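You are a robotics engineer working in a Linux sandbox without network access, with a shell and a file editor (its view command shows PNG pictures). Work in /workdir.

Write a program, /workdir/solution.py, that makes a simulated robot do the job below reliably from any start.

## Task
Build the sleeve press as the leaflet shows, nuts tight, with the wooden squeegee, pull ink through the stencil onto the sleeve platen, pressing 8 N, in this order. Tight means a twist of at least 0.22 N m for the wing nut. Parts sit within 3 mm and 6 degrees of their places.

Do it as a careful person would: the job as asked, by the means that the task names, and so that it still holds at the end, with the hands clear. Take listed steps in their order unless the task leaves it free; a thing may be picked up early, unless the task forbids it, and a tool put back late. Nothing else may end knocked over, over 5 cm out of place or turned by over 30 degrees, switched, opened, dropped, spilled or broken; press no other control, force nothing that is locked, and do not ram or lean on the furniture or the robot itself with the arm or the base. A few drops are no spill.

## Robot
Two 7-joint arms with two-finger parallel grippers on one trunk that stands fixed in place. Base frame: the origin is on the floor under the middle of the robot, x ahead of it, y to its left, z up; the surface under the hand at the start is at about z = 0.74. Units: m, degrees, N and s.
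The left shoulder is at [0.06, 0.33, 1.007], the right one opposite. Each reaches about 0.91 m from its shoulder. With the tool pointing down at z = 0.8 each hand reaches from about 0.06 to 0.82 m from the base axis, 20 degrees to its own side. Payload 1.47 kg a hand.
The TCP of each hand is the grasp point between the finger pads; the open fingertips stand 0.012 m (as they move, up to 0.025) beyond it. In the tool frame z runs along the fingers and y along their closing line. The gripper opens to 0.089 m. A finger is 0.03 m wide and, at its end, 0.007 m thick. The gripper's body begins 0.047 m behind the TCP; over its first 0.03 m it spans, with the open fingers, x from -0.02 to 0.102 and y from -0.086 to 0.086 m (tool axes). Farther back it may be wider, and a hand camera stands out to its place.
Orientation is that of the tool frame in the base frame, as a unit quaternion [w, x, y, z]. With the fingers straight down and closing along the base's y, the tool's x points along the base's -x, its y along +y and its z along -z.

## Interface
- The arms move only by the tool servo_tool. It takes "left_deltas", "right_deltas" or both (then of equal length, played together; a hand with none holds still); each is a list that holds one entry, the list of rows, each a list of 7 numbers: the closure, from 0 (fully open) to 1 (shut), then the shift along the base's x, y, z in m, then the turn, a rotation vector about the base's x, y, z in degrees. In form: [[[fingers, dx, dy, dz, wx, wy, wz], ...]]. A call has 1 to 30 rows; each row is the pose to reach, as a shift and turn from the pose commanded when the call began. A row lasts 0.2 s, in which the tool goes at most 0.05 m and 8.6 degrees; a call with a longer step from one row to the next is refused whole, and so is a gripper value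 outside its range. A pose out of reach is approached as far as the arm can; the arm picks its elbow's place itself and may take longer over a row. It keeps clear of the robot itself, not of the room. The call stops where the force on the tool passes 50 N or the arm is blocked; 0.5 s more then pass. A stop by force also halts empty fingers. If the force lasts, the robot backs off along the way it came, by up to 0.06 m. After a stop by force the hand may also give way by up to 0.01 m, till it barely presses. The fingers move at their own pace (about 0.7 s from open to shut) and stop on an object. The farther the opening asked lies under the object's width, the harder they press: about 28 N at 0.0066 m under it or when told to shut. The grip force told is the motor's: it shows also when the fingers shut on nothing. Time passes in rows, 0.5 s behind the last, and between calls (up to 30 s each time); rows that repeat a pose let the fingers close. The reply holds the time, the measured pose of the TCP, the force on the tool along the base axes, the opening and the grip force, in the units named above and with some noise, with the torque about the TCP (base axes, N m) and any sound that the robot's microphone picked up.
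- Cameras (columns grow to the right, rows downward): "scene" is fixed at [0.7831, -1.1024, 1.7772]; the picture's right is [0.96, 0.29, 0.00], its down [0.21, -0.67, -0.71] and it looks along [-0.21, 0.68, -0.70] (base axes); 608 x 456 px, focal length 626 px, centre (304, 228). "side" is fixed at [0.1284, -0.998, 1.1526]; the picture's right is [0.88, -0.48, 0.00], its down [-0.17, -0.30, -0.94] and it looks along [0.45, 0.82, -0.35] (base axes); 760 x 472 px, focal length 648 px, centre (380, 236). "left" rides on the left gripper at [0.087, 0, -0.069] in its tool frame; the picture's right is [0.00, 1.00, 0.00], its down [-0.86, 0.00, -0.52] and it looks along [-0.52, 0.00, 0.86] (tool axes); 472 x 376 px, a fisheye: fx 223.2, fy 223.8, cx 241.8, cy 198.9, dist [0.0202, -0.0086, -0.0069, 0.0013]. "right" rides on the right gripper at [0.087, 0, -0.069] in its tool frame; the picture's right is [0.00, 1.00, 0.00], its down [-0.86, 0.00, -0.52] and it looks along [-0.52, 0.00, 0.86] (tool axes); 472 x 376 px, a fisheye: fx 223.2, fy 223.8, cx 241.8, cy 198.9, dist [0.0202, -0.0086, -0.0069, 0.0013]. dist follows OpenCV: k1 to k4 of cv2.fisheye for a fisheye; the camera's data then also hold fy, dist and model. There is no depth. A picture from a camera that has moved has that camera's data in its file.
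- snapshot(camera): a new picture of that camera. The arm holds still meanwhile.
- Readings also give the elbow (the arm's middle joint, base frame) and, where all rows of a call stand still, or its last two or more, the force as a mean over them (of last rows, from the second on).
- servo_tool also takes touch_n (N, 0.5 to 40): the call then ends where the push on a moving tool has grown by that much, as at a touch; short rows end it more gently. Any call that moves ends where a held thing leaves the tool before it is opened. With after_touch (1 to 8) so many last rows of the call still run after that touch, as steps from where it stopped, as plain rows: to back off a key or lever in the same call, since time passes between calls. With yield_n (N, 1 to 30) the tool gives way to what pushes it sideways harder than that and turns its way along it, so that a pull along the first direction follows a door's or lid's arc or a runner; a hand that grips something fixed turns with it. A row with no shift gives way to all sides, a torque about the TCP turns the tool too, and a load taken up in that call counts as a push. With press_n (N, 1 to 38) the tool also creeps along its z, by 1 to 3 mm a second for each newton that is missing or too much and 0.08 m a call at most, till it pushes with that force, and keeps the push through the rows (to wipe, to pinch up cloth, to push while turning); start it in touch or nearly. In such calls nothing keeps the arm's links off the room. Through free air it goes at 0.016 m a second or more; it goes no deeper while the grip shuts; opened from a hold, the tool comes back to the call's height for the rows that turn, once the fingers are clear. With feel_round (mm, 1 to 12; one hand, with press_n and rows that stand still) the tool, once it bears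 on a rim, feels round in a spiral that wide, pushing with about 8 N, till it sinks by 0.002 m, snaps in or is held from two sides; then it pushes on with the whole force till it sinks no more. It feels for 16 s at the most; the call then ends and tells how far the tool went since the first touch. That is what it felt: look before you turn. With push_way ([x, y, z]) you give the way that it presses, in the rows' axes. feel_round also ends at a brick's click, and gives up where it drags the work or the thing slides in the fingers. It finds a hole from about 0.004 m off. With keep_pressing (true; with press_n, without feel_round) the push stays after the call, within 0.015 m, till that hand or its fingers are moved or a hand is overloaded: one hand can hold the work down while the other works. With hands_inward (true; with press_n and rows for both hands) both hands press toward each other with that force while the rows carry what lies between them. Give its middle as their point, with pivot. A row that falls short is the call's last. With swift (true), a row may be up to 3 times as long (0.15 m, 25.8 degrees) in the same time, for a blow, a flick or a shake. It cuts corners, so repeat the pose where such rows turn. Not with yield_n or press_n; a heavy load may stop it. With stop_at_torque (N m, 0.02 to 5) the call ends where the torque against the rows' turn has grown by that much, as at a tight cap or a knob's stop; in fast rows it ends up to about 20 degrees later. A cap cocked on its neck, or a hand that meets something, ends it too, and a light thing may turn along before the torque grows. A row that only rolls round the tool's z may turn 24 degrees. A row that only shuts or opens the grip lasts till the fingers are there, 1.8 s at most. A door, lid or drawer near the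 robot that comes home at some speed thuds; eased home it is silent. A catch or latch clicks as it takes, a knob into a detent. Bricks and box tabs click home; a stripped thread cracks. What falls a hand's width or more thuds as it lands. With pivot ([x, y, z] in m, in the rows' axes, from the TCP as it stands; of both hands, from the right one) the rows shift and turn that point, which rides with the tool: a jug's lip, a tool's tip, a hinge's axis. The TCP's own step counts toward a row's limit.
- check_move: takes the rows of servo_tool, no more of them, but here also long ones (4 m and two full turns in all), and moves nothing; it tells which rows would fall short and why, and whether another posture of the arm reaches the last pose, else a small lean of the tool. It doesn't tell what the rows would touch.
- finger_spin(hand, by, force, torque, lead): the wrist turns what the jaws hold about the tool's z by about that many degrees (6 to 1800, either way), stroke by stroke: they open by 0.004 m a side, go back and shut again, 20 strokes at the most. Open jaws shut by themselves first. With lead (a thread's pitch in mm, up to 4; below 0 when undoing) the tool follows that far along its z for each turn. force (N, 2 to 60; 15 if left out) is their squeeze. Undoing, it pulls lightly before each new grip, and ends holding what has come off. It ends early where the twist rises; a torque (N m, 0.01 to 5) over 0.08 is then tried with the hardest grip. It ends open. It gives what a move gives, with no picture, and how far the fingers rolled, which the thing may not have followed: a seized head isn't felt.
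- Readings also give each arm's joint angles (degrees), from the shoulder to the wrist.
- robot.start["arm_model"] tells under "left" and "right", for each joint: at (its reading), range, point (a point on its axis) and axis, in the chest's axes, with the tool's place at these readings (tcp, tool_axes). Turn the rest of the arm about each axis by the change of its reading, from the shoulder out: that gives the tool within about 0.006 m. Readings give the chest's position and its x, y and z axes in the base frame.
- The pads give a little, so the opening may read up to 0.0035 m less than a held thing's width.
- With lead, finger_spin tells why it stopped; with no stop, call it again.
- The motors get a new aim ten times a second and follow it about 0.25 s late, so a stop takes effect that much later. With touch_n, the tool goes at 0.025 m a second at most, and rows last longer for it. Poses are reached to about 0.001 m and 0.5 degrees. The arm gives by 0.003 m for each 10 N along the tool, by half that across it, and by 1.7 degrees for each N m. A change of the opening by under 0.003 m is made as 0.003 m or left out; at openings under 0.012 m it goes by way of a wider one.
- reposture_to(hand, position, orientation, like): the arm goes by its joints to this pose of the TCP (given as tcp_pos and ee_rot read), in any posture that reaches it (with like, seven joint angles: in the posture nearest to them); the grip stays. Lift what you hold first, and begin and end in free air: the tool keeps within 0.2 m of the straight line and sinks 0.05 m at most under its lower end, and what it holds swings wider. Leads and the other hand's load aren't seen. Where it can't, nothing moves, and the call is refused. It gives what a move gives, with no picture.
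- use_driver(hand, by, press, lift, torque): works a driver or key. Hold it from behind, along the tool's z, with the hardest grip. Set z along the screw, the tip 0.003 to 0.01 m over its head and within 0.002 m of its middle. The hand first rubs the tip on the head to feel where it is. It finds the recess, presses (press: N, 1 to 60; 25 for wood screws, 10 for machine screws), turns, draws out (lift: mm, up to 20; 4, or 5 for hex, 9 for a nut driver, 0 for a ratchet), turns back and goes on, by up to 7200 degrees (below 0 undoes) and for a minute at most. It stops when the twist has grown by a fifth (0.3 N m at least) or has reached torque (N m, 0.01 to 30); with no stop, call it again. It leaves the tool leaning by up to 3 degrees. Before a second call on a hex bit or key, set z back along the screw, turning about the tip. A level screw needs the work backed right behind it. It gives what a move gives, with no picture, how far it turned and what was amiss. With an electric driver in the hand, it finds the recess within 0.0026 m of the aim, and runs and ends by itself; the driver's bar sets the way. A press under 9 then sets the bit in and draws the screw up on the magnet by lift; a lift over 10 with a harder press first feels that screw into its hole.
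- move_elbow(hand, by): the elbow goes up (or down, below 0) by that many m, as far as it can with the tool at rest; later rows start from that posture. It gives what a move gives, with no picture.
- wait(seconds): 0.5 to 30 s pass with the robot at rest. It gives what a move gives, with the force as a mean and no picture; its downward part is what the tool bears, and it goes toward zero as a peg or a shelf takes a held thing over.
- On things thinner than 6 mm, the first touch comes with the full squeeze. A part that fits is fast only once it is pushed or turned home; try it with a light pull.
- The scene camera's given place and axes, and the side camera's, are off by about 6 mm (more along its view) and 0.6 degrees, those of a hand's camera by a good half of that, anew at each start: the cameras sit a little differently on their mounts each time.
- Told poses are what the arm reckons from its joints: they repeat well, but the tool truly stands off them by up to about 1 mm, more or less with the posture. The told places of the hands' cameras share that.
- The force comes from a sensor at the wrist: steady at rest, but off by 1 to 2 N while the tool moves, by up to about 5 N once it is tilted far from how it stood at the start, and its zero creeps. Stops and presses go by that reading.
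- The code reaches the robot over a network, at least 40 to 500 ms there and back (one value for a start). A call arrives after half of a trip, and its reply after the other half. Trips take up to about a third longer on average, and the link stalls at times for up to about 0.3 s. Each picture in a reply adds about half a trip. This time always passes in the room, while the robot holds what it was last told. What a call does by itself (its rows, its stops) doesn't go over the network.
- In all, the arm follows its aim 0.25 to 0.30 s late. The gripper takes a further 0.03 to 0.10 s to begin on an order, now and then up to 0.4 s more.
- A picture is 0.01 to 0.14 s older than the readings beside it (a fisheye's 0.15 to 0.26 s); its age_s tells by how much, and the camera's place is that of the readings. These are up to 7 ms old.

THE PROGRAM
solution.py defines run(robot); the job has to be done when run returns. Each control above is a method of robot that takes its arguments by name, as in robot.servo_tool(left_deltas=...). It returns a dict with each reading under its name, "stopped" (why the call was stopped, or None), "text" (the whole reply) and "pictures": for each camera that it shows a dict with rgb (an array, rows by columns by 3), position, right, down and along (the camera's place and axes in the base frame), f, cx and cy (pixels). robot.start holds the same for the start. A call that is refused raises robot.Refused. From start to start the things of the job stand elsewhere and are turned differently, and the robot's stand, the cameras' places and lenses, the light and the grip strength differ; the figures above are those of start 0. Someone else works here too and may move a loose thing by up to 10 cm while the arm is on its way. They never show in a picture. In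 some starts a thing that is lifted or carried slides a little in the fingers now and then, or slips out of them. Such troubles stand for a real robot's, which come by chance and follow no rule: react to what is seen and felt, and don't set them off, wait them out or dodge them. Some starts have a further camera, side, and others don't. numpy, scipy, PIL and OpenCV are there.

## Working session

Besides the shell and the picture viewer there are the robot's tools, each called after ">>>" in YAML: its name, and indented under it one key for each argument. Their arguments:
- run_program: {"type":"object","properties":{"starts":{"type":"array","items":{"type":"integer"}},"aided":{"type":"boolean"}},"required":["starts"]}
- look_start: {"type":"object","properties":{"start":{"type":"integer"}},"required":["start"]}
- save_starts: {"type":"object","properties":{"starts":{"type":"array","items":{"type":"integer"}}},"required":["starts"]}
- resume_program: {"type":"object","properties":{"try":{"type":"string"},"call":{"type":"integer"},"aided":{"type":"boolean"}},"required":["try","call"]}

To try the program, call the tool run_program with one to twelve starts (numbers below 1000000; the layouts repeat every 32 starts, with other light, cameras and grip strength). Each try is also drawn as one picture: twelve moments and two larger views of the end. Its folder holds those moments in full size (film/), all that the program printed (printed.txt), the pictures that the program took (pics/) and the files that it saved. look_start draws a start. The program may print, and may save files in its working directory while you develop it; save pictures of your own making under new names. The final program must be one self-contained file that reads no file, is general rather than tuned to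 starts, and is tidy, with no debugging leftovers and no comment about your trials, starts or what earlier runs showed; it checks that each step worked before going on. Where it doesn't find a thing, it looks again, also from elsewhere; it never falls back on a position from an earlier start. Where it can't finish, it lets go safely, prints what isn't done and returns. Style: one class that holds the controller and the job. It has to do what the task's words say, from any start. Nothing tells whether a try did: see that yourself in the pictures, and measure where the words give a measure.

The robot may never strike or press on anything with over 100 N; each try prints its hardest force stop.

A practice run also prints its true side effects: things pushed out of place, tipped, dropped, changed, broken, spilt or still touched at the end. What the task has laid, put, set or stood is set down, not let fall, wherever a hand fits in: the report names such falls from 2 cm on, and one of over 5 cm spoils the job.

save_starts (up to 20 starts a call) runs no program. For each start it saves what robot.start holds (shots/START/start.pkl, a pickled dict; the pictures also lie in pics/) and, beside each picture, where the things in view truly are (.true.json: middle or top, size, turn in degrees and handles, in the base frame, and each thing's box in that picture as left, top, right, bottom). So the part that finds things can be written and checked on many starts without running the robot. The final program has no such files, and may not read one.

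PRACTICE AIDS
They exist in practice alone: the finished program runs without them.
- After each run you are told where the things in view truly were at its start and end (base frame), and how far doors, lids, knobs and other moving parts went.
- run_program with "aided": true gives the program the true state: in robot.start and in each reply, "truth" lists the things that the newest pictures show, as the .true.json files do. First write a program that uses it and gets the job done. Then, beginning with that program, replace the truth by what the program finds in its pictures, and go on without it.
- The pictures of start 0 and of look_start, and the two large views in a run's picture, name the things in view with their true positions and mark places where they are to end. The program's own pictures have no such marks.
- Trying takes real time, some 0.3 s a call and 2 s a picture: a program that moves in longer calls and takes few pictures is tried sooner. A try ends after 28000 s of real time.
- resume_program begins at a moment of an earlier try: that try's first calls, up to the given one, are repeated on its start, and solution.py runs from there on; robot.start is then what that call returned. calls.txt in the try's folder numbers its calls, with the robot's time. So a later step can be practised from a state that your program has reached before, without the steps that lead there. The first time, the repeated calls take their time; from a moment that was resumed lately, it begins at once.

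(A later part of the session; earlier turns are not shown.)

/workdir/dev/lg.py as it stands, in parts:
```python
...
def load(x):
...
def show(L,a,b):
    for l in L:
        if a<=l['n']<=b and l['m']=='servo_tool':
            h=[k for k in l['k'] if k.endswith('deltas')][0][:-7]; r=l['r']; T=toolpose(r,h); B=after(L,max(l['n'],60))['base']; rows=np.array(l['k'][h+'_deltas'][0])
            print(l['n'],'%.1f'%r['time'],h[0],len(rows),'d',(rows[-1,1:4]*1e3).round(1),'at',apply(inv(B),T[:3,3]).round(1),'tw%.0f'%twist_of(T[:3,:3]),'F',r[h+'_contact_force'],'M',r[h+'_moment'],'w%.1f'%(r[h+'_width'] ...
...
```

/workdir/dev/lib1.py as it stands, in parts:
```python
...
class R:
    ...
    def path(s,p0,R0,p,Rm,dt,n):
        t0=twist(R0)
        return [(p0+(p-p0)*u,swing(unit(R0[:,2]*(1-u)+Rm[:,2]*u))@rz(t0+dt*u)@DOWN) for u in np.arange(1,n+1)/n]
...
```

```bash
cd /workdir; cat dev/p3_vis.py
```

```text
# ---------------------------------------------------------------- pictures

def make_view(picture, mount=np.eye(4)):
    """One picture of a hand camera. `told` is the camera's pose as the robot tells it, `pose` the corrected one."""
    axes = Rotation.from_matrix(np.transpose([picture['right'], picture['down'], picture['along']]))
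    told = frame(np.array(picture['position']) * 1000, axes.as_matrix())
    view = SimpleNamespace(told=told, pose=told @ mount, image=np.asarray(picture['rgb'], np.float32),
                           focal=np.array([picture['f'], picture['fy']]), lens=[*picture['dist'][::-1], 1],
                           middle=np.array([picture['cx'], picture['cy']]) - 0.5, chances=None, creases=True)
    view.usable = np.zeros(view.image.shape[:2], np.uint8)
    view.usable[3:-3, 3:-3] = pixel_rays(view)[3:-3, 3:-3, 2] > 0.51
    return view


def project(view, points, pose=None):
    pose = view.pose if pose is None else pose
    ray = (points - pose[:3, 3]) @ pose[:3, :3]
    across = np.hypot(ray[..., 0], ray[..., 1]) + 1e-9
    angle = np.arctan2(across, ray[..., 2]).clip(0, 1.5)
    return ray[..., :2] * (angle * np.polyval(view.lens, angle ** 2) / across)[..., None] * view.focal + view.middle


def pixel_rays(view):
    """Each pixel's direction in the camera's frame."""
    flat = (np.stack(np.indices(view.image.shape[:2])[::-1], axis=-1) - view.middle) / view.focal
    angles = np.linspace(0, 1.5, 200)
    angle = np.interp(norm(flat, axis=-1), angles * np.polyval(view.lens, angles ** 2), angles)
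    return np.dstack([unit(flat) * np.sin(angle)[..., None], np.cos(angle)])


def paint(canvas, pixels, value, margin=0):
    """Fills the convex hull of the pixel positions."""
    outline = cv2.convexHull((pixels * 8).round().astype(np.int32))
    cv2.fillConvexPoly(canvas, outline, value, shift=3)
    if margin:
        cv2.polylines(canvas, [outline], True, value, 2 * margin + 1, shift=3)


def sample(image, pixels):
    """The image's values at any array of pixel positions; 0 outside it."""
    shape = pixels.shape[:-1]
    if not pixels.size:
        return np.zeros(shape + image.shape[2:], image.dtype)
    grid = pixels.reshape(shape[0], -1, 2).astype(np.float32)
    return cv2.remap(image, grid, None, cv2.INTER_LINEAR).reshape(shape + image.shape[2:])


def match_edges(shape, pose, view, reach, others=()):
    """Pairs the shape's visible edge points with the picture's edges within `reach` pixels of them."""
    eye = view.pose[:3, 3]
    index, outline = visible_edges(shape, apply(inv(pose), eye))
    points = apply(pose, shape.edge[index])
    pixels = project(view, points)
    keep = (sample(view.usable, pixels) > 0) & (outline | view.creases)
    for other, other_pose in others:
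        back = inv(other_pose)
        keep &= ~hides(other, apply(back, points + 0.5 * unit(eye - points)), apply(back, eye))
    index, points, pixels = index[keep], points[keep], pixels[keep]
    along = unit(project(view, points + 0.1 * shape.tangent[index] @ pose[:3, :3].T) - pixels)
    across = along[:, ::-1] * [1, -1]
    steps = np.arange(-reach - 1, reach + 1.1, 0.5)
    line = pixels[:, None] + across[:, None] * steps[:, None]
    values = sum(sample(view.image, line + k * along[:, None]) for k in (-1, 0, 1)) / 3
    slope = norm(values[:, 3:] + values[:, 2:-1] - values[:, 1:-2] - values[:, :-3], axis=2) / 2
    steps = (steps[3:] + steps[:-3]) / 2
    peak = (slope[:, 1:-1] >= slope[:, 2:]) & (slope[:, 1:-1] > slope[:, :-2])
    merit = peak * np.sqrt(slope[:, 1:-1]) * np.exp(-0.5 * (steps[1:-1] / reach) ** 2)
    best, rows = merit.argmax(1) + 1, np.arange(len(index))
    before, at, after = (slope[rows, best + k] for k in (-1, 0, 1))
    offset = steps[best] + 0.25 * (before - after) / np.minimum(before - 2 * at + after, -1e-6)
    weight = np.clip(at / 15, 0, 1) * peak[rows, best - 1]
    return SimpleNamespace(view=view, points=shape.edge[index], across=across, offset=offset, weight=weight,
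                           found=pixels + across * offset[:, None], outline=outline[keep])


def misfit(match, pose, camera=None):
    return np.sum((project(match.view, apply(pose, match.points), camera) - match.found) * match.across, axis=1)


def robust_step(errors, values, weights, spread, scale):
    """One Gauss-Newton step on `values` that is little swayed by errors over `scale`; `spread` is their prior."""
    start = errors(values)
    slopes = np.stack([(errors(values + 0.01 * e) - start) / 0.01 for e in np.eye(len(values))], axis=1)
    stiffness = 1 / np.square(spread)
    step = np.zeros(len(values))
    for _ in range(4):
        trust = weights / (1 + ((start + slopes @ step) / scale) ** 2)
        step = -np.linalg.solve(slopes.T @ (slopes * trust[:, None]) + np.diag(stiffness),
                                slopes.T @ (trust * start) + stiffness * values)
    return values + step


def edge_support(matches):
    """The share of the outline that has a clear edge right on it in the pictures."""
    hits = np.concatenate([(m.weight * np.exp(-0.5 * (m.offset / 0.7) ** 2))[m.outline] for m in matches])
    return hits.sum() / max(len(hits), 20)


def refine(shape, pose, views, spread=(5, 5, 2, 10, 10, 10), reaches=(4, 3, 2, 2, 1.5), others=()):
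    """Moves a shape until its edges lie on those of the pictures. Returns its pose and its edge support."""
    centre = apply(pose, shape.centre)

    def moved(v):
        return shifted(turned_about(pose, centre, v[3:]), v[:3])

    values = np.zeros(6)
    for reach in reaches:
        matches = [match_edges(shape, moved(values), view, reach, others) for view in views]
        values = robust_step(lambda v: np.concatenate([misfit(m, moved(v)) for m in matches]), values,
                             np.concatenate([m.weight for m in matches]), spread, reach / 4)
    return moved(values), edge_support(matches)


def calibrate(views, base, mount, height_spread, reaches):
    """Finds how a hand camera really sits on its mount, together with the base's pose, from pictures of the base."""
    def unpack(v):
        return mount @ frame(v[:3], v[3:6]), shifted(turned_about(base, base[:3, 3], v[9] * UP), v[6:9])

    def errors(v):
        new_mount, new_base = unpack(v)
        return np.concatenate([misfit(m, new_base, m.view.told @ new_mount) for m in matches])

    values = np.zeros(10)
    for reach in reaches:
        matches = [match_edges(BASE, unpack(values)[1], view, reach) for view in views]
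        values = robust_step(errors, values, np.concatenate([m.weight for m in matches]),
                             [4, 4, 4, 0.5, 0.5, 0.5, 20, 20, height_spread, 5], reach / 4)
        for view in views:
            view.pose = view.told @ unpack(values)[0]
    return (*unpack(values), edge_support(matches))


def plane_grid(centre, half, pitch):
    """A square grid of points on a level plane; rows run along y and columns along x."""
    steps = np.arange(-half, half + 1) * pitch
    return centre + np.stack([*np.meshgrid(steps, steps), np.zeros((len(steps),) * 2)], axis=-1)


def colour_features(view):
    return np.log(cv2.GaussianBlur(view.image, (0, 0), 0.8) + 8) @ TINTS.T


def find_base(views, level):
    """A rough pose of the press: a dark square on a long, light board that is redder than the table."""
    pitch, centre = 4, np.array([520., 0, level])
    grid = plane_grid(centre, 200, pitch)
    x, y = (plane_grid(np.zeros(3), 130, pitch)[..., k] for k in (0, 1))
    best = -np.inf, None
    layers = []
    for view in views:
        pixels = project(view, grid)
        seen = sample(view.usable, pixels).astype(np.float32)
        features = sample(colour_features(view), pixels)
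        for weights in ([1, 0, -4], [0, 0, 4]):
            value = features @ np.float32(weights)
            around = cv2.GaussianBlur(value * seen, (0, 0), 5) / (cv2.GaussianBlur(seen, (0, 0), 5) + 1e-6)
            layers.append(seen * np.clip(value - around, -0.15, 0.15))
    for yaw in range(-30, 31, 3):
        u, v, _ = np.moveaxis(np.stack([x, y, 0 * x], axis=-1) @ rot([0, 0, yaw]), -1, 0)
        out_of_base = np.maximum(abs(u) - 130, abs(v) - 140)
        out_of_board = np.maximum(abs(u) - 165, abs(v) - 450)
        templates = [np.sign(d) * (abs(d) < 16) for d in (out_of_base, -out_of_board)]
        score = sum(cv2.matchTemplate(sum(layers[k::2]), templates[k].astype(np.float32), cv2.TM_CCORR) * weight
                    for k, weight in enumerate((1, 0.4)))
        _, top, _, (column, row) = cv2.minMaxLoc(score)
        if top > best[0]:
            best = top, frame(grid[row + 130, column + 130], [0, 0, yaw])
    return best[1]


def backdrop(view, base):
    """What lies behind each pixel: 1 the table, 2 the board, 3 the base, 0 anything else."""
    camera = inv(base) @ view.pose
    rays = pixel_rays(view) @ camera[:3, :3].T
    labels = np.zeros(view.usable.shape, np.uint8)
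    for label, level, near, far, wide in ((1, TABLE_LEVEL, TABLE_EDGE + 2, 330, 620), (2, BOARD_LEVEL, -165, 165, 450),
                                          (3, 0, -130, 130, 140)):
        x, y, _ = np.moveaxis(camera[:3, 3] + rays * (level - camera[2, 3]) / np.minimum(rays[..., 2:], -1e-3), -1, 0)
        labels[(x > near) & (x < far) & (abs(y) < wide)] = label
    return labels


def colour_chances(view, base):
    """For each material, how likely each pixel is to show it. Table, board and base serve as the white balance."""
    if view.chances is None:
        features, view.backdrop = colour_features(view), backdrop(view, base)
        ground = (view.backdrop * view.usable)[::4, ::4]
        excess = features[::4, ::4] - np.float32([COLOURS[k][0] for k in ('board', 'table', 'board', 'walnut')])[ground]
        worth = np.float32([0, 0.1, 1, 0.5])[ground]
        trials = excess[ground > 0][::max(1, np.count_nonzero(ground) // 60)]

        def trust(light):
            return worth * np.exp(-0.5 * np.square((excess - light) / np.float32([0.3, 0.04, 0.03])).sum(2))

        light = usual = max(trials, key=lambda trial: trust(trial).sum(), default=np.zeros(3, np.float32))
        for _ in range(3):
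            weight = trust(light)
            usual = (excess * weight[..., None]).sum((0, 1)) / (weight.sum() + 1e-6)
            light = ((cv2.GaussianBlur(excess * weight[..., None], (0, 0), 8) + 0.01 * usual)
                     / (cv2.GaussianBlur(weight, (0, 0), 8) + 0.01)[..., None])
        features -= cv2.resize(light, features.shape[1::-1])
        odds = {name: (1 + np.square((features - mean) / spread).sum(2) / 6) ** -4.5 / spread.prod()
                for name, (mean, spread) in zip(COLOURS, np.float32(list(COLOURS.values())))}
        total = sum(odds.values()) + 0.1
        view.chances = {name: value / total for name, value in odds.items()}
    return view.chances


def find_stand(views, base):
    """The pose of the leaflet's stand in the press frame: the wide oblong behind the board where no table shows."""
    pitch = 4
    grid = plane_grid(np.array([310., 0, TABLE_LEVEL]), 100, pitch)
    table = np.zeros(grid.shape[:2], np.float32)
    for view in views:
        pixels = project(view, apply(base, grid))
        table = np.maximum(table, sample(colour_chances(view, base)['table'] * view.usable, pixels))
    table = (2 * table - 1) * (grid[..., 0] > 172)
    best = -np.inf, None
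    for yaw in range(-18, 19, 2):
        x, y, _ = np.moveaxis(plane_grid(np.zeros(3), 65, pitch) @ rot([0, 0, yaw]), -1, 0)
        outside = np.maximum(-x - STAND_DEPTH / 2, abs(y) - STAND_WIDTH / 2)
        template = np.sign(outside) * (abs(outside) < 20) * (x < 0)
        _, top, _, (column, row) = cv2.minMaxLoc(cv2.matchTemplate(table, np.float32(template), cv2.TM_CCORR))
        if top > best[0]:
            best = top, frame(grid[row + 65, column + 65], [0, 0, yaw])
    return best[1]


def evidence(view, base, colour, others):
    """Per pixel: from 1 where the colour is seen to -1 where it isn't; nearer 0 where other things may deceive."""
    values = 2 * colour_chances(view, base)[colour] - 1
    telling, in_sight = view.usable.copy(), np.ones_like(view.usable)
    alike = {colour}.union(*(group for group in LOOKALIKES if colour in group))
    if colour in ('metal', 'black'):
        telling[(view.backdrop == 0) & (values > -0.5)] = 0
    if colour == 'redwood':
        rim = np.zeros_like(telling)
        paint(rim, project(view, apply(base, lattice([(-130, 130), (-140, 140), (BOARD_LEVEL, 0)], 30))), 1, 2)
        telling[rim > cv2.erode(np.uint8(view.backdrop == 3), np.ones((7, 7)))] = 0
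    for solid, own in zip(BASE.solids + BOARD.solids, BASE.colours + BOARD.colours):
        if own == colour:
            paint(telling, project(view, apply(base, solid)), 0, 1)
    for shape, pose in others:
        paint(telling if shape.colours[0] in alike else in_sight, project(view, apply(pose, shape.edge)), 0, 1)
        for solid, own in zip(shape.solids, shape.colours):
            if own in alike:
                paint(telling, project(view, apply(pose, solid)), 0, 1)
    return np.where(in_sight | (values > 0), values, 0.2 * values) * telling


def colour_view(view, seen):
    """A stand-in for a view that shows only the outlines of a part's colours."""
    image = np.dstack(list(seen.values())) * 20
    usable = cv2.erode(np.uint8(image[..., 0] != 0), np.ones((5, 5)))
    return SimpleNamespace(**{**vars(view), 'image': image, 'usable': usable, 'creases': False})


def silhouettes(shape, pose, eye, centre, half, pitch):
    """For each of the shape's colours, where it shows when cast from the eye onto a plane_grid."""
    names = list(dict.fromkeys(shape.colours))
    canvas = np.zeros((2 * half + 1,) * 2, np.uint8)
    solids = [apply(pose, solid) - eye for solid in shape.solids]
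    for k in np.argsort([-norm(solid.mean(0)) for solid in solids]):
        cast = eye[:2] + solids[k][:, :2] * (centre[2] - eye[2]) / solids[k][:, 2:]
        paint(canvas, (cast - centre[:2]) / pitch + half, names.index(shape.colours[k]) + 1)
    return {name: np.float32(canvas == k + 1) for k, name in enumerate(names)}


def sharpness(view, point):
    """A weight for what a view tells about a place: little from afar, nothing from low down."""
    ray = view.pose[:3, 3] - point
    return (unit(ray)[..., 2] > 0.45) * unit(ray)[..., 2] * (100 / norm(ray, axis=-1)) ** 2


def overlap(shape, pose, views, maps):
    """How well the shape's silhouettes agree with the colours in the pictures, from 0 to 1."""
    centre, pitch = apply(pose, shape.centre), max(0.7, shape.radius / 60)
    half = int(1.6 * shape.radius / pitch) + 8
    shared = joint = whole = 1e-6
    for view, seen in zip(views, maps):
        pixels, weight = project(view, plane_grid(centre, half, pitch)), sharpness(view, centre)
        masks = silhouettes(shape, pose, view.pose[:3, 3], centre, half, pitch)
        body = sum(masks.values())
        fringe = cv2.dilate(body, np.ones((17, 17))) - body
        for colour, mask in masks.items():
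            values = sample(seen[colour], pixels)
            shared += weight * np.sum(mask * values.clip(0))
            joint += weight * np.sum(mask * abs(values) + fringe * values.clip(0) * (colour == shape.colours[0]))
            whole += weight * mask.sum()
    return shared / max(joint, 0.25 * whole)


def resting(shape, foot, tilt, roll, yaw):
    """The pose in which a shape rests on level ground with its middle over `foot`."""
    turn = rot([0, 0, yaw]) @ rot([tilt, 0, 0]) @ rot([0, 0, roll])
    return frame(foot - [*(turn @ shape.centre)[:2], np.min(shape.points @ turn[2])], turn)


def guesses(name, views, maps, foot, reach):
    """Resting poses of a part within `reach` of a point on the ground that best explain the colours seen there."""
    shape, found = SHAPES[name], []
    pitch = max(1., shape.radius / 35)
    half, slack = int(1.5 * shape.radius / pitch) + 3, int(reach / pitch)
    for tilt, roll, period in RESTS[name]:
        centre = np.append(foot[:2], apply(resting(shape, foot, tilt, roll, 0), shape.solids[0])[:, 2].mean())
        grid = plane_grid(centre, half + slack, pitch)
        patches = [{colour: sample(image, project(view, grid)) for colour, image in seen.items()}
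                   for view, seen in zip(views, maps)]
        scored = []
        for yaw in np.arange(0, period or 1, 15 if shape.radius < 40 else 6):
            pose, score = resting(shape, foot, tilt, roll, yaw), 0
            for view, patch in zip(views, patches):
                for colour, mask in silhouettes(shape, pose, view.pose[:3, 3], centre, half, pitch).items():
                    score = score + sharpness(view, centre) * cv2.matchTemplate(patch[colour], mask, cv2.TM_CCORR)
            _, top, _, place = cv2.minMaxLoc(np.float32(score))
            scored.append((top, shifted(pose, [*(np.array(place) - slack) * pitch, 0])))
        peaks = [entry for k, entry in enumerate(scored)
                 if entry[0] >= max(scored[k - 1][0], scored[(k + 1) % len(scored)][0])]
        found += sorted(peaks, key=lambda entry: -entry[0])[:2]
    return found


def levels_at(place, name, ground):
    """The heights in the press frame of the surfaces that a part at this place may rest on."""
    if name == 'washer' and min(norm(place[:2] - post) for post in POSTS) < 15:
        return [-9]
    levels, counts = np.unique(height_under(ground.tops, plane_grid(place, 3, 5)), return_counts=True)
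    return [*levels[counts > 5]] + [-10] * (name == 'screen')


def at_edge(name, pose):
    """Whether a part at a pose in the press frame lies at an edge of the board or the base."""
    return bool(np.ptp(ground_level(apply(pose, SHAPES[name].points)[:, None] + box((-4, 4), (-4, 4), [0]))))


def freedoms(name, pose, ground):
    """How far a fit may move a resting part, each with a doubt: it can tilt only where something may prop it up."""
    give = {'nut': 2, 'washer': 0.5}.get(name, 0.05)
    uneven = np.ptp(height_under(ground.narrow, apply(ground.back @ pose, SHAPES[name].edge))) > 1
    doubts = [0.05] if at_edge(name, ground.back @ pose) else [0.15] if uneven else []
    return [((5, 5, 0.5, give, give, 10), 0)] + [((5, 5, 4, 10, 10, 10), doubt) for doubt in doubts]


def settled(name, pose, ground):
    """A fitted pose, moved up or down onto what lies under it if that is close."""
    points = apply(ground.back @ pose, SHAPES[name].edge)
    levels = [*levels_at(points.mean(0), name, ground), ground_level(points)]
    gap = min((np.min(points[:, 2] - level) for level in levels), key=abs)
    return shifted(pose, -UP * gap * (abs(gap) < 3.5))


def hot_spots(name, views, maps, ground, near, reach):
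    """Places in the press frame where patches of a part's colour and size show, the clearest first."""
    shape, pitch = SHAPES[name], 3
    blur = {'rail': 4, 'riser': 5, 'platen': 7, 'screen': 25}.get(name, 2)
    grid = plane_grid(UP * shape.centre[2], 190, pitch)[:, 115:-95]
    grid[..., 2] += height_under(cv2.morphologyEx(ground.tops, cv2.MORPH_OPEN, disc(14)), grid)
    x, y, points = grid[..., 0], grid[..., 1], apply(ground.base, grid)
    colours = shape.colours[:2 if name == 'squeegee' else 1]
    values = [np.max([sample(seen[colour], project(view, points)) for colour in colours], axis=0)
              for view, seen in zip(views, maps)]
    weights = [sharpness(view, points) for view in views]
    heat = (sum(w * v.clip(0) for w, v in zip(weights, values))
            / (sum(w * abs(v) for w, v in zip(weights, values)) + 0.02))
    heat *= (x > TABLE_EDGE - 5) & ((x < 180) | (abs(y) > 340) | (name == 'rail'))
    heat = cv2.GaussianBlur(np.float32(heat), (0, 0), blur)
    heat -= cv2.GaussianBlur(heat, (0, 0), 3 * blur) * (name != 'screen')
    if near is not None:
        heat *= norm(points[..., :2] - near[:2], axis=-1) < reach
    least = max(0.03, 0.25 * heat.max())
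    while heat.max() > least:
        column, row = cv2.minMaxLoc(heat)[3]
        cv2.circle(heat, (column, row), int((5 + 1.4 * shape.radius) / pitch), 0, -1)
        yield grid[row, column]


def locate(name, views, ground, near=None, reach=0, expected=()):
    """Looks for a part, everywhere or within `reach` of a place, and at poses where it may be expected.

    Returns what might be it, the likeliest first.
    """
    def clearest(point):
        worth = [sharpness(view, point) * sample(view.usable, project(view, point[None]))[0] for view in views]
        rank = [k for k in np.argsort(worth)[::-1][:4] if worth[k] > 0]
        return [views[k] for k in rank], [maps[k] for k in rank]

    def fitted(start, spread, doubt, chosen, seen):
        pose, support = refine(shape, start, chosen, spread, (3, 2, 2, 1.5), [(BASE, base), *ground.things])
        agreement, pose = overlap(shape, pose, chosen, seen), settled(name, pose, ground)
        return SimpleNamespace(pose=pose, centre=apply(pose, shape.centre), agreement=agreement, support=support,
                               merit=agreement + support - doubt)

    shape, base = SHAPES[name], ground.base
    maps = [{colour: evidence(view, base, colour, ground.things) for colour in dict.fromkeys(shape.colours)}
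            for view in views]
    found = [fitted(pose, (2, 2, 3, 3, 3, 10), 0, views, maps) for pose in expected]
    for place in islice(hot_spots(name, views, maps, ground, near, reach), 2 if shape.radius > 35 else 6):
        chosen, seen = clearest(apply(base, place))
        outlines = [colour_view(*pair) for pair in zip(chosen, seen)]
        options = [guess for level in levels_at(place, name, ground) if chosen
                   for guess in guesses(name, chosen, seen, apply(base, [*place[:2], level]), 8 + 0.8 * shape.radius)]
        options.sort(key=lambda guess: -guess[0])
        for guess in [pose for score, pose in options[:9] if score >= options[0][0] - 0.4 * abs(options[0][0])]:
            for spread, doubt in freedoms(name, guess, ground):
                start, _ = refine(shape, guess, outlines, spread, (12, 10, 7, 5) if shape.radius > 35 else (6, 4))
                found.append(fitted(start, spread, doubt, chosen, seen))
    distinct = []
    for fit in sorted(found, key=lambda fit: -fit.merit):
        if all(norm(fit.centre - other.centre) > 0.9 * shape.radius for other in distinct):
            distinct.append(fit)
    return distinct


def stencil_patch(view, screen):
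    """The colours in and round the stencil's opening, one row for each square millimetre."""
    grid = plane_grid(np.zeros(3), 23, 1)[7:-7]
    return cv2.GaussianBlur(sample(view.image, project(view, apply(screen, grid))), (0, 0), 1.5).reshape(-1, 3) + 8


def inked_share(before, after):
    """How much of the opening, through which the black platen showed before, has turned red."""
    opening = before[:, 0] <= np.percentile(before[:, 0], 20)
    return np.mean((after[:, 0] / after[:, 1] > 1.25 * before[:, 0] / before[:, 1])[opening])
```

```bash
cd /workdir; cat dev/dbg.py; cat dev/lg.py; cat dev/tr.sh; grep SETBACK runs/031_start426/trace.txt | cut -c1-140 | head -60
```

```text
# ---- development wrapper (not part of the final program)
import pickle as _pickle, time as _time, traceback as _tb, resource as _res
_LOG = open('log.pkl', 'wb'); _TR = open('trace.txt', 'w'); _S = SimpleNamespace(n=0, pics=0, depth=0, job=None, truth=[], capped=False)
def _note(*a):
    print('%6.1f #%d %s' % (_S.job.state['time'] if _S.job else 0, _S.n, ' ' * _S.depth), *a, file=_TR, flush=True)
class _Robot:
    def __init__(s, r): s._r = r; s.start = r.start; s.Refused = r.Refused
    def __getattr__(s, m):
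        def call(**k):
            _S.n += 1
            if _S.job and _S.job.state['time'] > _CAP and not _S.capped: _S.capped = True; raise KeyError('cap')
            try: r = getattr(s._r, m)(**k)
            except s._r.Refused as e: _note('REFUSED', m, str(e)[:200]); raise
            if m == 'snapshot': _S.pics += 1; _S.truth = r.get('truth') or []
            if m == 'check_move' and 'short' in r['text']: _note('check', r['text'][:150])
            _pickle.dump(dict(n=_S.n, m=m, k=k, pic=_S.pics, r={a: b for a, b in r.items() if a != 'pictures'}), _LOG); _LOG.flush()
            return r
        return call
def _fmt(x):
    j = _S.job
    if isinstance(x, np.ndarray) and x.shape == (4, 4):
        p = x if j.base is None else inv(j.base) @ x
        return '<%.1f %.1f %.1f|%.0f>' % (*p[:3, 3], min(tilt_of(p), 180 - tilt_of(p)))
    if isinstance(x, SimpleNamespace):
        if hasattr(x, 'name'): return x.name + (_fmt(x.pose) + ' t%.0f' % tilt_of(x.pose) if x.pose is not None else '?')
        if hasattr(x, 'place'): return 'plan(%s %s>%s c%.1f)' % (_fmt(x.grasp), 'fit' if x.goal is not None else 'stage', _fmt(x.place), x.cost)
        if hasattr(x, 'in_part'): return 'grasp(%s w%d l%d g%d)' % (x.hand, x.width, x.lean, x.grounded)
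        return 'ns'
    if isinstance(x, (float, np.floating)): return '%.1f' % x
    if isinstance(x, (list, tuple, range)): return '[%d]' % len(x)
    return '' if callable(x) else str(x)
def _trace(name, quiet=False):
    f = getattr(PressBuilder, name)
    def g(self, *a, **k):
        if not quiet: _note(name, *map(_fmt, a))
        _S.depth += 1; t = _time.process_time()
        try: r = f(self, *a, **k)
        except Exception as e:
            _S.depth -= 1; _note('!!', name, str(e)[:120]); raise
        _S.depth -= 1
        if quiet or name in ('plan', 'find', 'inspect', 'click', 'come_over', 'tighten'):
            _note('=', name, *(map(_fmt, a) if quiet or name == 'inspect' else ()), '->', _fmt(r), 'F', self.reading('contact_force'), 'M%.2f' % self.reading('moment')[2], 'w%.1f' % (self.reading('width') * 1e3), _fmt(self.tool()) if quiet else 'cpu%.1f' % (_time.process_time() - t))
        _pickle.dump(dict(n=_S.n, m='after', k=name, pic=_S.pics, base=self.base, mount=dict(self.mount), hand=self.hand, parts=[dict(vars(p)) for p in self.parts], load=self.load and (self.load.part.name, self.load.grasp.in_part)), _LOG)
        return r
    setattr(PressBuilder, name, g)
for _n in 'get_bearings survey inspect find plan nudge pick set_down untangle insert click come_over screw_down tighten pull put_away take_stock confirm'.split():
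    if hasattr(PressBuilder, _n): _trace(_n)
for _n in 'descend grip spin touch_base sight_base sink feel_round'.split(): _trace(_n, True)
_refine = refine
def refine(shape, pose, views, *a, **k):
    import sys
    r = _refine(shape, pose, views, *a, **k); who = sys._getframe(1).f_code.co_name
    if who != 'locate':
        c = apply(r[0], shape.centre); t = min(_S.truth, key=lambda t: norm(np.array(t['centre']) * 1e3 - c), default=None)
        _note('refine', who, 'moved', (c - apply(pose, shape.centre)).round(1), 'turn', rotvec(r[0][:3, :3] @ pose[:3, :3].T).round(1), 'sup %.2f' % r[1], t and ('vs %s %s t%s' % (t['name'], (c - np.array(t['centre']) * 1e3).round(1), t.get('tilt'))))
    return r
_locate = locate
def locate(name, *a, **k):
    r = _locate(name, *a, **k)
    _note('locate', name, ['%s %.2f+%.2f' % (_fmt(f.pose), f.agreement, f.support) for f in r[:3]])
    return r
import os as _os
_START = int(_os.getcwd().rsplit('start', 1)[1]); _CAP = 1e9
exec(open('/workdir/dev/variant.py').read())
def run(robot):
    _S.job = PressBuilder(_Robot(robot))
    try: _S.job.work()
    except KeyError as e: _note(_tb.format_exc()); print('stopped', e)
    except Exception: _note(_tb.format_exc()); print(_tb.format_exc()[-600:])
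    print('t=%.0f calls=%d pics=%d cpu=%.0f mem=%d' % (_S.job.state['time'], _S.n, _S.pics, _time.process_time(), _res.getrusage(0).ru_maxrss / 1e3))
from mk import *
import json
def rundir(x): return '/workdir/runs/'+x if os.path.isdir('/workdir/runs/'+x) else sorted(glob.glob(f'/workdir/runs/{x}*'))[-1]
def load(x):
    r=rundir(x); L=[]
    with open(r+'/log.pkl','rb') as f:
        while True:
            try: L.append(pickle.load(f))
            except Exception: break
    st={}
    for l in L:
        if 'r' in l and l['m']!='check_move': st={**st,**l['r']}; l['r']=st
    return r,L
def picture(r,k):
    f=[f for f in sorted(glob.glob(r+'/pics/*.png'),key=lambda f:int(os.path.basename(f).split('_')[0])) if not os.path.basename(f).startswith('000')][k-1]
    p=json.load(open(f[:-3]+'json')); p['rgb']=cv2.imread(f)[...,::-1].copy(); return p
def after(L,n): return [l for l in L if l['m']=='after' and l['n']<=n][-1]
def viewat(r,L,n):
    l=[l for l in L if l['n']==n and l['m']=='snapshot'][0]; h=l['k']['camera']; a=[x for x in L if x['m']=='after' and x['k']=='get_bearings']
    return mkview(dict(pic=picture(r,l['pic']),tag=n,r=l['r'],cam=h),a[0]['mount'][h] if a else np.eye(4))
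def snaps(L,a,b): return [l['n'] for l in L if l['m']=='snapshot' and a<=l['n']<=b]
def show(L,a,b):
    for l in L:
        if a<=l['n']<=b and l['m']=='servo_tool':
            h=[k for k in l['k'] if k.endswith('deltas')][0][:-7]; r=l['r']; T=toolpose(r,h); B=after(L,max(l['n'],60))['base']; rows=np.array(l['k'][h+'_deltas'][0])
            print(l['n'],'%.1f'%r['time'],h[0],len(rows),'d',(rows[-1,1:4]*1e3).round(1),'at',apply(inv(B),T[:3,3]).round(1),'tw%.0f'%twist_of(T[:3,:3]),'F',r[h+'_contact_force'],'M',r[h+'_moment'],'w%.1f'%(r[h+'_width']*1e3),'q7 %.0f'%r[h+'_joint angles'][6],(r['stopped'] or '')[:45],[s for s in('thud','snap','click','crack') if s in r['text']])
def joints(L,a,b):
    for l in L:
        if a<=l['n']<=b and l['m']=='servo_tool':
            h=[k for k in l['k'] if k.endswith('deltas')][0][:-7]; r=l['r']; T=toolpose(r,h); rows=np.array(l['k'][h+'_deltas'][0])
            print(l['n'],h[0],len(rows),'d',(rows[-1,1:4]*1e3).round().astype(int),'%.0f'%rows[-1,6],'at',T[:3,3].round().astype(int),'tw%.0f l%.0f'%(twist_of(T[:3,:3]),180-tilt_of(T)),'q',np.round(r[h+'_joint angles']).astype(int).tolist(),'e',np.round(np.array(r[h+'_elbow'])*1e3).astype(int).tolist(),(r['stopped'] or '')[30:70],'OUT' if 'out of reach' in r['text'] else '')
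# tr.sh run from to : compact trace
awk -v a=$2 -v b=$3 '$1>=a && $1<=b' /workdir/runs/$1/trace.txt | grep -v "= find\|= sight_base\| find \|= inspect\| plan [a-z]*<" | sed 's/-> None //; s/cpu[0-9.]*//; s/\[ */[/g; s/  */ /g' | cut -c1-${4:-140}
 219.2 #108  SETBACK spacer DROP
 468.4 #248  SETBACK washer the grip missed
 493.7 #265  SETBACK washer the grip missed
 517.8 #282  SETBACK washer the grip missed
 574.6 #301  SETBACK washer it lies awkwardly
 601.4 #317  SETBACK washer the grip missed
 627.2 #334  SETBACK washer the grip missed
 651.4 #351  SETBACK washer the grip missed
 659.5 #358  SETBACK washer it lies awkwardly
 686.0 #374  SETBACK washer the grip missed
 696.0 #381  SETBACK washer it is not where it was
 758.1 #405  SETBACK washer it is not where it was
 776.1 #415  SETBACK washer the grip missed
 800.6 #432  SETBACK washer the grip missed
 808.5 #439  SETBACK washer it lies awkwardly
 836.9 #456  SETBACK nut the grip missed
 876.4 #477  SETBACK nut DROP
 997.9 #554  SETBACK nut the grip missed
1028.1 #573  SETBACK nut the grip missed
1062.3 #594  SETBACK nut DROP
1191.8 #659  SETBACK fork DROP
1384.8 #773  SETBACK riser DROP
1571.3 #893  SETBACK pad DROP
1779.3 #1026  SETBACK screen DROP
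1795.8 #1039  SETBACK screen there is no room for the fingers
1795.8 #1039  SETBACK screen there is no room for the fingers
1891.8 #1079  SETBACK screen it is not where it was
2033.4 #1158  SETBACK pull DROP
2070.0 #1178  SETBACK pull something is in the way of the fingers
2092.5 #1192  SETBACK pull something is in the way of the fingers
2163.3 #1224  SETBACK pull something is in the way of the fingers
2173.2 #1231  SETBACK pull it lies awkwardly
2192.0 #1242  SETBACK pull it is not where it was
2213.4 #1255  SETBACK pull something is in the way of the fingers
2236.1 #1269  SETBACK away something is in the way of the fingers
```

```bash
cd /workdir/dev; bash tr.sh 031_start426 0 150 160 | grep -v "refine fitted\|genexpr\|locate" | head -40; bash tr.sh 031_start426 440 500 170 | grep -v "refine fitted\|genexpr"
```

```text
 0.0 #0 get_bearings
 36.6 #16 = spin <-15.2 -8.9 130.1|0> -34.9 23 -> False F [0. 0. 0.1] M0.00 w88.7 <-15.7 -7.7 130.3|0>
 40.0 #19 = spin <-15.7 -7.9 130.2|0> 87.3 23 -> False F [-0.2 -0.2 -0.4] M0.00 w88.7 <-15.6 -7.3 130.2|0>
 43.4 #22 = spin <-15.5 -7.6 130.0|0> 96.3 23 -> False F [0.2 0.1 0.4] M0.00 w88.7 <-15.1 -7.7 130.1|0>
 46.8 #25 = spin <-15.2 -7.6 129.9|0> 96.3 23 -> False F [0. -0.5 0.5] M0.01 w88.7 <-15.7 -8.3 129.8|0>
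 60.2 #30 = descend <-20.0 -75.0 16.5|0> 15 2 -> 3.7 F [-0.2 -0.2 1. ] M0.01 w0.0 <-20.2 -74.4 20.2|0>
 62.1 #31 = touch_base -> 767.5 F [0. 0. 0.6] M0.01 w0.0 <-20.3 -75.0 97.3|0>
 76.2 #40 = spin <-51.4 32.9 129.6|0> 12.1 23 -> False F [-0.2 -0.3 -0.6] M0.01 w88.7 <-51.3 33.2 129.7|0>
 79.6 #43 = spin <-51.3 33.1 129.7|0> -89.5 23 -> False F [-0.3 -0.4 0. ] M0.00 w88.7 <-51.0 33.1 129.7|0>
 83.1 #46 = spin <-51.0 33.0 130.0|0> -94.8 23 -> False F [-0.2 -0.1 -0.1] M0.01 w88.7 <-50.9 33.3 129.8|1>
 86.6 #49 = spin <-50.7 33.0 130.5|1> -95.6 23 -> False F [-0.1 -0.4 -0.8] M-0.01 w88.7 <-51.2 32.7 130.8|1>
 99.3 #54 = descend <-20.0 75.0 16.5|0> 15 2 -> 8.6 F [-0.6 -0.2 0.1] M0.01 w0.0 <-20.5 74.7 25.1|0>
 101.1 #55 = touch_base -> 769.8 F [-0.3 -0.2 -0.8] M0.00 w0.0 <-20.6 75.2 96.6|0>
 101.1 #55 take_stock [14]
 101.1 #55 inspect spacer<-141.0 -193.5 -18.0|0> t0
 140.9 #63 = plan -> plan(grasp(right w20 l7 g0) fit><102.4 -105.0 30.2|7> c0.6) F [-0.2 -0.2 0.2] M0.01 w88.7 
 140.9 #63 pick spacer<-140.9 -193.4 -18.0|0> t0 grasp(right w20 l7 g0)
 147.4 #67 refine pick moved [-0. -0. -0.3] turn [-0. 0. -0.2] sup 0.87 vs rail spacer [-0.6 0.1 -0.5] t0
 441.0 #232 = sink 813.6 [-0.2 0.3 -0.7] -> 814.8 F [-2.4 1.8 3.6] M0.17 w38.1 <103.4 -6.2 45.0|13>
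 443.2 #233 = grip 47 F [0.2 0.8 0.2] M0.02 w47.3 <103.4 -6.2 44.7|13>
 443.2 #233 confirm rail<105.0 -0.0 18.0|0> t0
 448.5 #238 refine confirm moved [-0.1 -0.3 -1.5] turn [-0.1 1.1 -0.2] sup 0.68 vs register rail [-1.2 0.5 -1.2] t0
 448.5 #239 = plan -> plan(grasp(right w24 l0 g0) fit><105.0 -105.0 54.0|0> c2.3) F [0.1 0.3 0.3] M0.02 w88.7 
 448.5 #239 pick washer<60.0 -364.4 -9.0|0> t0 grasp(right w24 l0 g0)
 458.0 #243 refine pick moved [-0.3 0.3 -1.1] turn [-0. 0. 0.2] sup 0.69 vs rail washer [-0.6 1.7 -0.8] t0
 465.7 #246 = descend <59.6 -364.1 15.0|0> -> 0.4 F [-0.3 0.1 0.5] M0.01 w32.8 <59.8 -364.2 15.4|0>
 467.0 #247 = grip 14 F [-0.2 0.2 2.7] M0.00 w13.9 <60.0 -364.3 16.6|0>
 468.4 #248 = grip 33 F [-0.6 0.2 0. ] M0.01 w32.8 <60.0 -364.1 15.5|0>
 468.4 #248 !! pick the grip missed
 468.4 #248 SETBACK washer the grip missed
 470.3 #249 untangle
 470.3 #249 inspect washer<59.7 -364.1 -9.0|0> t0
 477.5 #255 locate washer ['<58.5 -363.8 -9.0|0> 0.88+0.72', '<2.4 -319.8 -18.0|0> 0.00+0.34']
 477.5 #256 = plan -> plan(grasp(right w24 l0 g0) fit><105.0 -105.0 54.0|0> c2.3) F [-0.4 0.3 0.1] M0.00 w88.7 
 477.5 #256 pick washer<58.5 -363.8 -9.0|0> t0 grasp(right w24 l0 g0)
 483.4 #260 refine pick moved [0.1 0.1 -1. ] turn [-0. 0. 0.1] sup 0.74 vs rail washer [-0.7 2.1 -0.6] t0
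 491.1 #263 = descend <58.7 -363.7 15.0|0> -> 0.3 F [-0.5 0.4 0.2] M0.01 w32.8 <58.8 -363.0 15.3|0>
 492.4 #264 = grip 14 F [0.4 1.1 1.9] M0.01 w13.9 <59.3 -362.6 16.5|0>
 493.7 #265 = grip 33 F [-0.4 -0.1 -0.2] M0.01 w32.8 <58.8 -363.6 15.6|0>
 493.7 #265 !! pick the grip missed
 493.7 #265 SETBACK washer the grip missed
 495.7 #266 untangle
 495.7 #266 inspect washer<58.6 -363.7 -9.0|0> t0
```

```bash
cd /workdir/dev; cat > t55.py <<'E'
# washer grips: tool z (world) at descend end and after the grip, force, width
from lg import *
import sys,re
for run in sys.argv[1:]:
  for d in sorted(glob.glob(f'/workdir/runs/{run}_start*')):
    if not os.path.exists(d+'/trace.txt'): continue
    T=open(d+'/trace.txt').read().split('\n'); out=[]
    tb=[re.search(r'-> ([\d.]+)',t).group(1) for t in T if '= touch_base' in t]
    for i,t in enumerate(T):
        if ' pick washer' in t:
            g=re.search(r'grasp\((\w)\w+ w\d+ l(-?\d+) g(\d)',t)
            seg=T[i:i+12]; de=[s for s in seg if '= descend' in s]; gr=[s for s in seg if '= grip' in s]; rf=[s for s in seg if 'refine pick' in s]
            if de and gr:
                f=lambda s:(re.search(r'F \[(.*?)\]',s).group(1).split()[2],re.search(r' w([\d.]+)',s).group(1),re.findall(r'<\S+ \S+ (\S+)\|',s)[-1])
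                out.append('%s l%s d%s g%s'%(g.group(1),g.group(2),'/'.join(f(de[0])[::2]),'/'.join(f(gr[0]))))
    print(d[14:],tb,' | '.join(out[:3]))
E
python3 t55.py 027 028 030 031
```

```text
027_start0 ['769.8', '769.7'] r l0 d-0.2/15.2 g-0.2/24.0/15.3 | r l0 d-0.4/14.6 g-0.2/24.0/14.7
027_start10 ['769.8', '769.7'] r l0 d0.4/15.6 g0.4/22.8/15.6 | r l14 d0.5/15.4 g0.7/23.2/14.4
027_start13 ['770.1', '769.5'] r l7 d0.1/14.8 g0.4/22.9/15.1 | r l0 d0.3/15.2 g0.1/23.9/15.1 | l l0 d0.4/25.3 g-0.1/23.1/26.0
027_start17 ['770.0', '769.3'] r l0 d0.1/15.1 g0.4/24.0/15.2 | r l14 d-0.2/14.7 g0.2/24.0/15.0
027_start19 ['770.5', '769.3'] r l7 d-0.1/15.6 g-0.4/23.1/15.4 | r l0 d-0.2/14.8 g0.4/24.0/15.1 | l l0 d0.2/25.2 g0.5/24.0/25.6
027_start20 ['769.9', '769.8'] r l0 d0./14.8 g0.6/24.2/14.8 | r l0 d0./15.5 g0./24.2/15.5
027_start21 ['769.5', '769.9'] 
027_start3 ['770.0', '770.1'] r l0 d-0.2/14.4 g-0.2/24.1/14.5 | r l7 d-0.3/15.1 g-0.1/23.1/15.0
027_start5 ['769.7', '769.8'] r l0 d-0.5/14.2 g-0.5/24.2/14.4 | r l14 d-0.4/14.8 g-0.4/24.2/15.2
027_start8 ['769.9', '770.2'] 
028_start321 ['770.0', '770.1'] r l0 d-0.2/15.2 g0.2/24.1/15.4 | r l14 d0.8/14.4 g1.1/24.1/14.5
028_start322 ['770.1', '769.9'] r l0 d1.2/14.4 g1.2/23.9/14.6 | r l0 d0.5/15.3 g0.8/23.9/15.5
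028_start324 ['769.4', '769.4'] r l0 d0.1/14.9 g-0.1/24.2/14.9 | r l14 d0.2/14.7 g0.5/24.2/14.9
028_start328 ['770.4', '769.6'] r l0 d0.3/14.7 g0.5/24.2/15.0 | r l14 d0.6/14.5 g0.5/23.0/14.8
028_start335 ['770.2', '769.2'] r l0 d0.3/15.6 g0.5/24.0/15.8 | r l14 d0.1/15.1 g0.2/22.8/15.0
028_start337 ['769.8', '770.1'] r l0 d0.3/15.6 g-0.1/24.0/15.6 | r l14 d0.4/15.4 g0.4/23.1/15.2
028_start341 ['769.9', '770.9'] r l0 d-0.4/14.6 g-0.2/24.0/14.8 | r l0 d0./15.0 g0./24.0/15.1 | l l0 d2.8/25.1 g3.8/24.0/25.7
028_start342 ['769.5', '769.4'] r l0 d-0.3/15.7 g-0.3/24.0/15.6 | r l14 d-0.2/15.3 g-0.2/23.1/15.4
028_start343 ['769.8', '770.0'] r l0 d0.4/14.5 g0.1/24.0/14.6 | r l0 d0.1/15.2 g0.5/24.0/15.3 | l l0 d0.5/25.1 g0.1/23.1/25.6
028_start347 ['769.6', '770.2'] r l0 d-0.3/15.4 g0./24.2/15.5 | r l0 d-0.2/15.7 g-0.4/24.2/15.8
028_start348 ['771.2', '769.7'] r l7 d0.1/15.6 g0.1/23.9/16.2 | r l0 d-0.2/15.3 g0.1/23.9/15.7 | l l0 d-0.1/25.0 g-0.5/22.3/25.5
028_start349 ['769.6', '769.6'] r l0 d0.7/15.1 g1.1/23.9/15.2 | r l0 d0.6/15.2 g0.7/23.9/15.2
030_start390 ['769.9', '771.0'] r l0 d0.3/15.1 g0.7/24.2/15.5 | r l14 d0.6/15.6 g7.2/14.4/18.9 | r l14 d0.5/14.6 g0.7/22.2/14.8
030_start391 ['769.8', '770.2'] r l0 d0./15.6 g0./23.9/15.7 | r l0 d0./15.3 g0.2/23.9/15.6 | l l0 d0.2/25.1 g-0.1/23.2/25.9
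030_start393 ['769.8', '769.0'] r l0 d-0.1/14.9 g0.1/24.2/15.0 | r l14 d-0.2/14.3 g0.1/23.0/14.6
030_start395 ['769.9', '769.8'] r l0 d-0.2/15.2 g0./23.2/15.5 | r l7 d0.1/15.8 g0.2/22.8/15.9
030_start396 ['769.8', '769.7'] r l0 d0.3/15.0 g0.4/24.0/15.0 | r l0 d0.2/14.9 g0.2/24.0/15.1
030_start398 ['770.1', '769.5'] r l7 d-0.1/15.7 g0.3/23.2/15.7 | r l0 d0.2/14.7 g0.1/24.1/14.8 | l l0 d0.4/24.8 g-0.1/22.3/25.3
030_start400 ['770.2', '770.0'] r l0 d0.2/15.2 g0.3/23.9/15.3 | r l0 d0.2/15.0 g1.3/23.9/15.5 | l l0 d1.9/6.3 g3.2/23.6/6.7
030_start402 ['769.7', '769.7'] r l0 d0.9/15.8 g0.8/23.9/15.6 | r l0 d0.8/15.0 g0.6/23.9/15.2
030_start408 ['769.7', '770.0'] r l0 d0.3/15.9 g0.2/24.1/15.0 | r l14 d-0.2/15.2 g2.1/22.4/15.5
030_start409 ['770.1', '769.3'] r l0 d-0.4/15.4 g-0.3/24.0/15.4 | r l0 d-0.5/14.8 g-0.4/24.0/15.1 | l l0 d1./24.8 g1.4/22.7/25.2
030_start410 ['770.1', '769.5'] r l0 d0.3/14.7 g0.4/23.9/14.9 | r l14 d0.3/15.0 g0.6/23.9/15.1
030_start414 ['769.4', '769.9'] r l0 d0./15.1 g0.2/24.1/15.2 | r l7 d-0.2/15.6 g0.1/23.1/15.7
031_start416 ['769.2', '770.0'] r l0 d-0.3/16.2 g3.7/14.0/18.1 | r l0 d0./14.6 g0./22.2/14.8 | r l0 d0.3/5.9 g0.1/21.8/6.2
031_start417 ['770.0', '770.0'] r l0 d-0.1/15.6 g0./23.9/15.6 | r l14 d0./15.0 g0.2/22.9/14.9
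031_start419 ['769.0', '770.5'] r l0 d0.3/15.3 g4.4/13.5/17.6 | r l0 d0.1/15.2 g4.5/13.5/17.5 | r l0 d0./15.0 g0./23.1/14.8
031_start421 ['770.4', '770.4'] r l0 d-0.3/15.8 g-0.1/24.1/15.6 | r l14 d-0.1/14.3 g0.1/24.1/14.6
031_start422 ['769.8', '769.5'] r l0 d0.5/15.7 g0.4/23.9/15.7 | r l14 d0.3/15.5 g2.7/22.3/15.7
031_start426 ['767.5', '769.8'] r l0 d0.5/15.4 g2.7/13.9/16.6 | r l0 d0.2/15.3 g1.9/13.9/16.5 | r l0 d0.1/14.9 g2.5/14.5/16.5
031_start428 ['769.9', '769.5'] 
031_start431 ['769.9', '769.6'] 
031_start432 ['770.0', '769.7'] r l0 d-0.2/14.8 g0./23.9/15.0 | r l0 d0.3/7.3 g0./22.8/7.8 | r l0 d0.4/14.7 g0.3/23.9/14.7
031_start433 ['769.3', '769.5'] r l0 d0.3/15.1 g0.4/23.9/15.3 | r l14 d-0.4/14.5 g-0.4/23.2/14.8 | r l21 d0./17.2 g-0.1/22.4/17.0
031_start440 ['769.9', '770.0'] r l0 d0.2/15.5 g0.5/24.2/15.7 | r l0 d0.1/15.3 g0.2/24.2/15.4 | r l14 d-0.3/15.5 g0./23.0/14.9
031_start447 ['769.8', '770.1'] r l0 d0.5/15.2 g0.5/24.0/15.4 | r l7 d0./16.2 g-0.1/23.2/15.4
```

```bash
cd /workdir/dev; cat > t56.py <<'E'
# seat gap of inserts against the hands' touch levels
from lg import *
import sys,re
rows=[]
for run in sys.argv[1:]:
  for d in sorted(glob.glob(f'/workdir/runs/{run}_start*')):
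    if not os.path.exists(d+'/trace.txt'): continue
    T=open(d+'/trace.txt').read().split('\n')
    tb=[float(re.search(r'-> ([\d.]+)',t).group(1)) for t in T if '= touch_base' in t][-2:]
    gaps={'r':[],'l':[]}; cur=None
    for i,t in enumerate(T):
        m=re.search(r' pick (\w+)<.*grasp\((\w)',t)
        if m: cur=m.groups()
        if '= grip' in t and '= sink' in T[i-1] and cur[0] in('spacer','rail','riser','platen','screen'):
            m=re.search(r'sink ([\d.]+) .*-> ([\d.]+)',T[i-1]); gaps[cur[1]].append(round(float(m.group(2))-float(m.group(1))-2.5,1))
    if len(gaps['r'])>1: rows.append((tb[0]-tb[1],np.median(gaps['r']),tb[0],tb[1],np.median(gaps['l']) if gaps['l'] else np.nan))
rows=np.array(sorted(rows)); print(rows.round(1)[[0,1,2,3,4,5,-6,-5,-4,-3,-2,-1]]); print(np.corrcoef(rows[:,:4].T).round(2), np.polyfit(rows[:,0],rows[:,1],1), np.nanstd(rows,0), np.nanmean(rows,0))
E
python3 t56.py 027 028 030 031; python3 -c "
from lg import *
r,L=load('031_start426'); show(L,27,31); show(L,52,55)"
```

```text
[[-2.300e+00 -1.000e+00  7.675e+02  7.698e+02  1.000e-01]
 [-1.500e+00  5.000e-01  7.690e+02  7.705e+02  4.000e-01]
 [-1.100e+00  8.000e-01  7.699e+02  7.710e+02  1.000e+00]
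 [-1.000e+00  6.000e-01  7.699e+02  7.709e+02  3.000e-01]
 [-8.000e-01 -3.000e-01  7.692e+02  7.700e+02        nan]
 [-6.000e-01 -1.000e-01  7.696e+02  7.702e+02  5.000e-01]
 [ 8.000e-01  3.000e-01  7.704e+02  7.696e+02  2.000e-01]
 [ 8.000e-01  6.000e-01  7.698e+02  7.690e+02  1.600e+00]
 [ 8.000e-01  4.000e-01  7.701e+02  7.693e+02  4.000e-01]
 [ 1.000e+00  1.000e+00  7.702e+02  7.692e+02  8.000e-01]
 [ 1.200e+00  3.000e-01  7.705e+02  7.693e+02  2.000e-01]
 [ 1.500e+00  8.000e-01  7.712e+02  7.697e+02  4.000e-01]]
[[ 1.    0.41  0.8  -0.67]
 [ 0.41  1.    0.62  0.08]
 [ 0.8   0.62  1.   -0.1 ]
 [-0.67  0.08 -0.1   1.  ]] [0.21123354 0.29239788] [0.6791767  0.34791847 0.50523601 0.40819979 0.53642778] [9.09090909e-03 2.94318182e-01 7.69829545e+02 7.69820455e+02
 3.32051282e-01]
28 53.1 r 18 d [ -4.4 -58.5 -30.6] at [-21.  -74.7  99.2] tw22 F [-0.1, 0.6, 0.3] M [-0.08, -0.01, 0.02] w0.0 q7 -10  []
29 56.5 r 2 d [ -0.4   0.6 -65.7] at [-21.3 -73.8  33.7] tw22 F [-0.1, -0.1, 0.6] M [0.02, 0.0, 0.01] w0.0 q7 -12  []
30 60.2 r 16 d [ -0.1  -0.3 -15.2] at [-21.6 -73.5  22.2] tw22 F [-0.2, -0.2, 1.0] M [0.02, -0.02, 0.01] w0.0 q7 -12 stopped in row 15 (right hand): the force on  []
31 62.1 r 6 d [ 0.   0.  77.4] at [-21.7 -74.1  99.3] tw22 F [0.0, 0.0, 0.6] M [-0.01, 0.01, 0.01] w0.0 q7 -9  []
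52 93.3 l 20 d [ 32.3  41.4 -31.6] at [-19.5  75.6  96.3] tw-29 F [-0.1, -0.2, 0.0] M [0.04, -0.02, 0.0] w0.0 q7 5  []
53 96.9 l 2 d [ -0.5  -0.6 -65.4] at [-20.3  75.   31. ] tw-29 F [-0.2, -0.6, 0.3] M [0.08, -0.03, 0.0] w0.0 q7 6  []
54 99.3 l 15 d [  0.3  -0.  -15.1] at [-20.5  74.7  24.5] tw-29 F [-0.6, -0.2, 0.1] M [0.06, -0.07, 0.01] w0.0 q7 6 stopped in row 9 (left hand): the force on th []
55 101.1 l 5 d [ 0.   0.  72.4] at [-20.6  75.2  96. ] tw-29 F [-0.3, -0.2, -0.8] M [0.04, -0.04, 0.0] w0.0 q7 5  []
```

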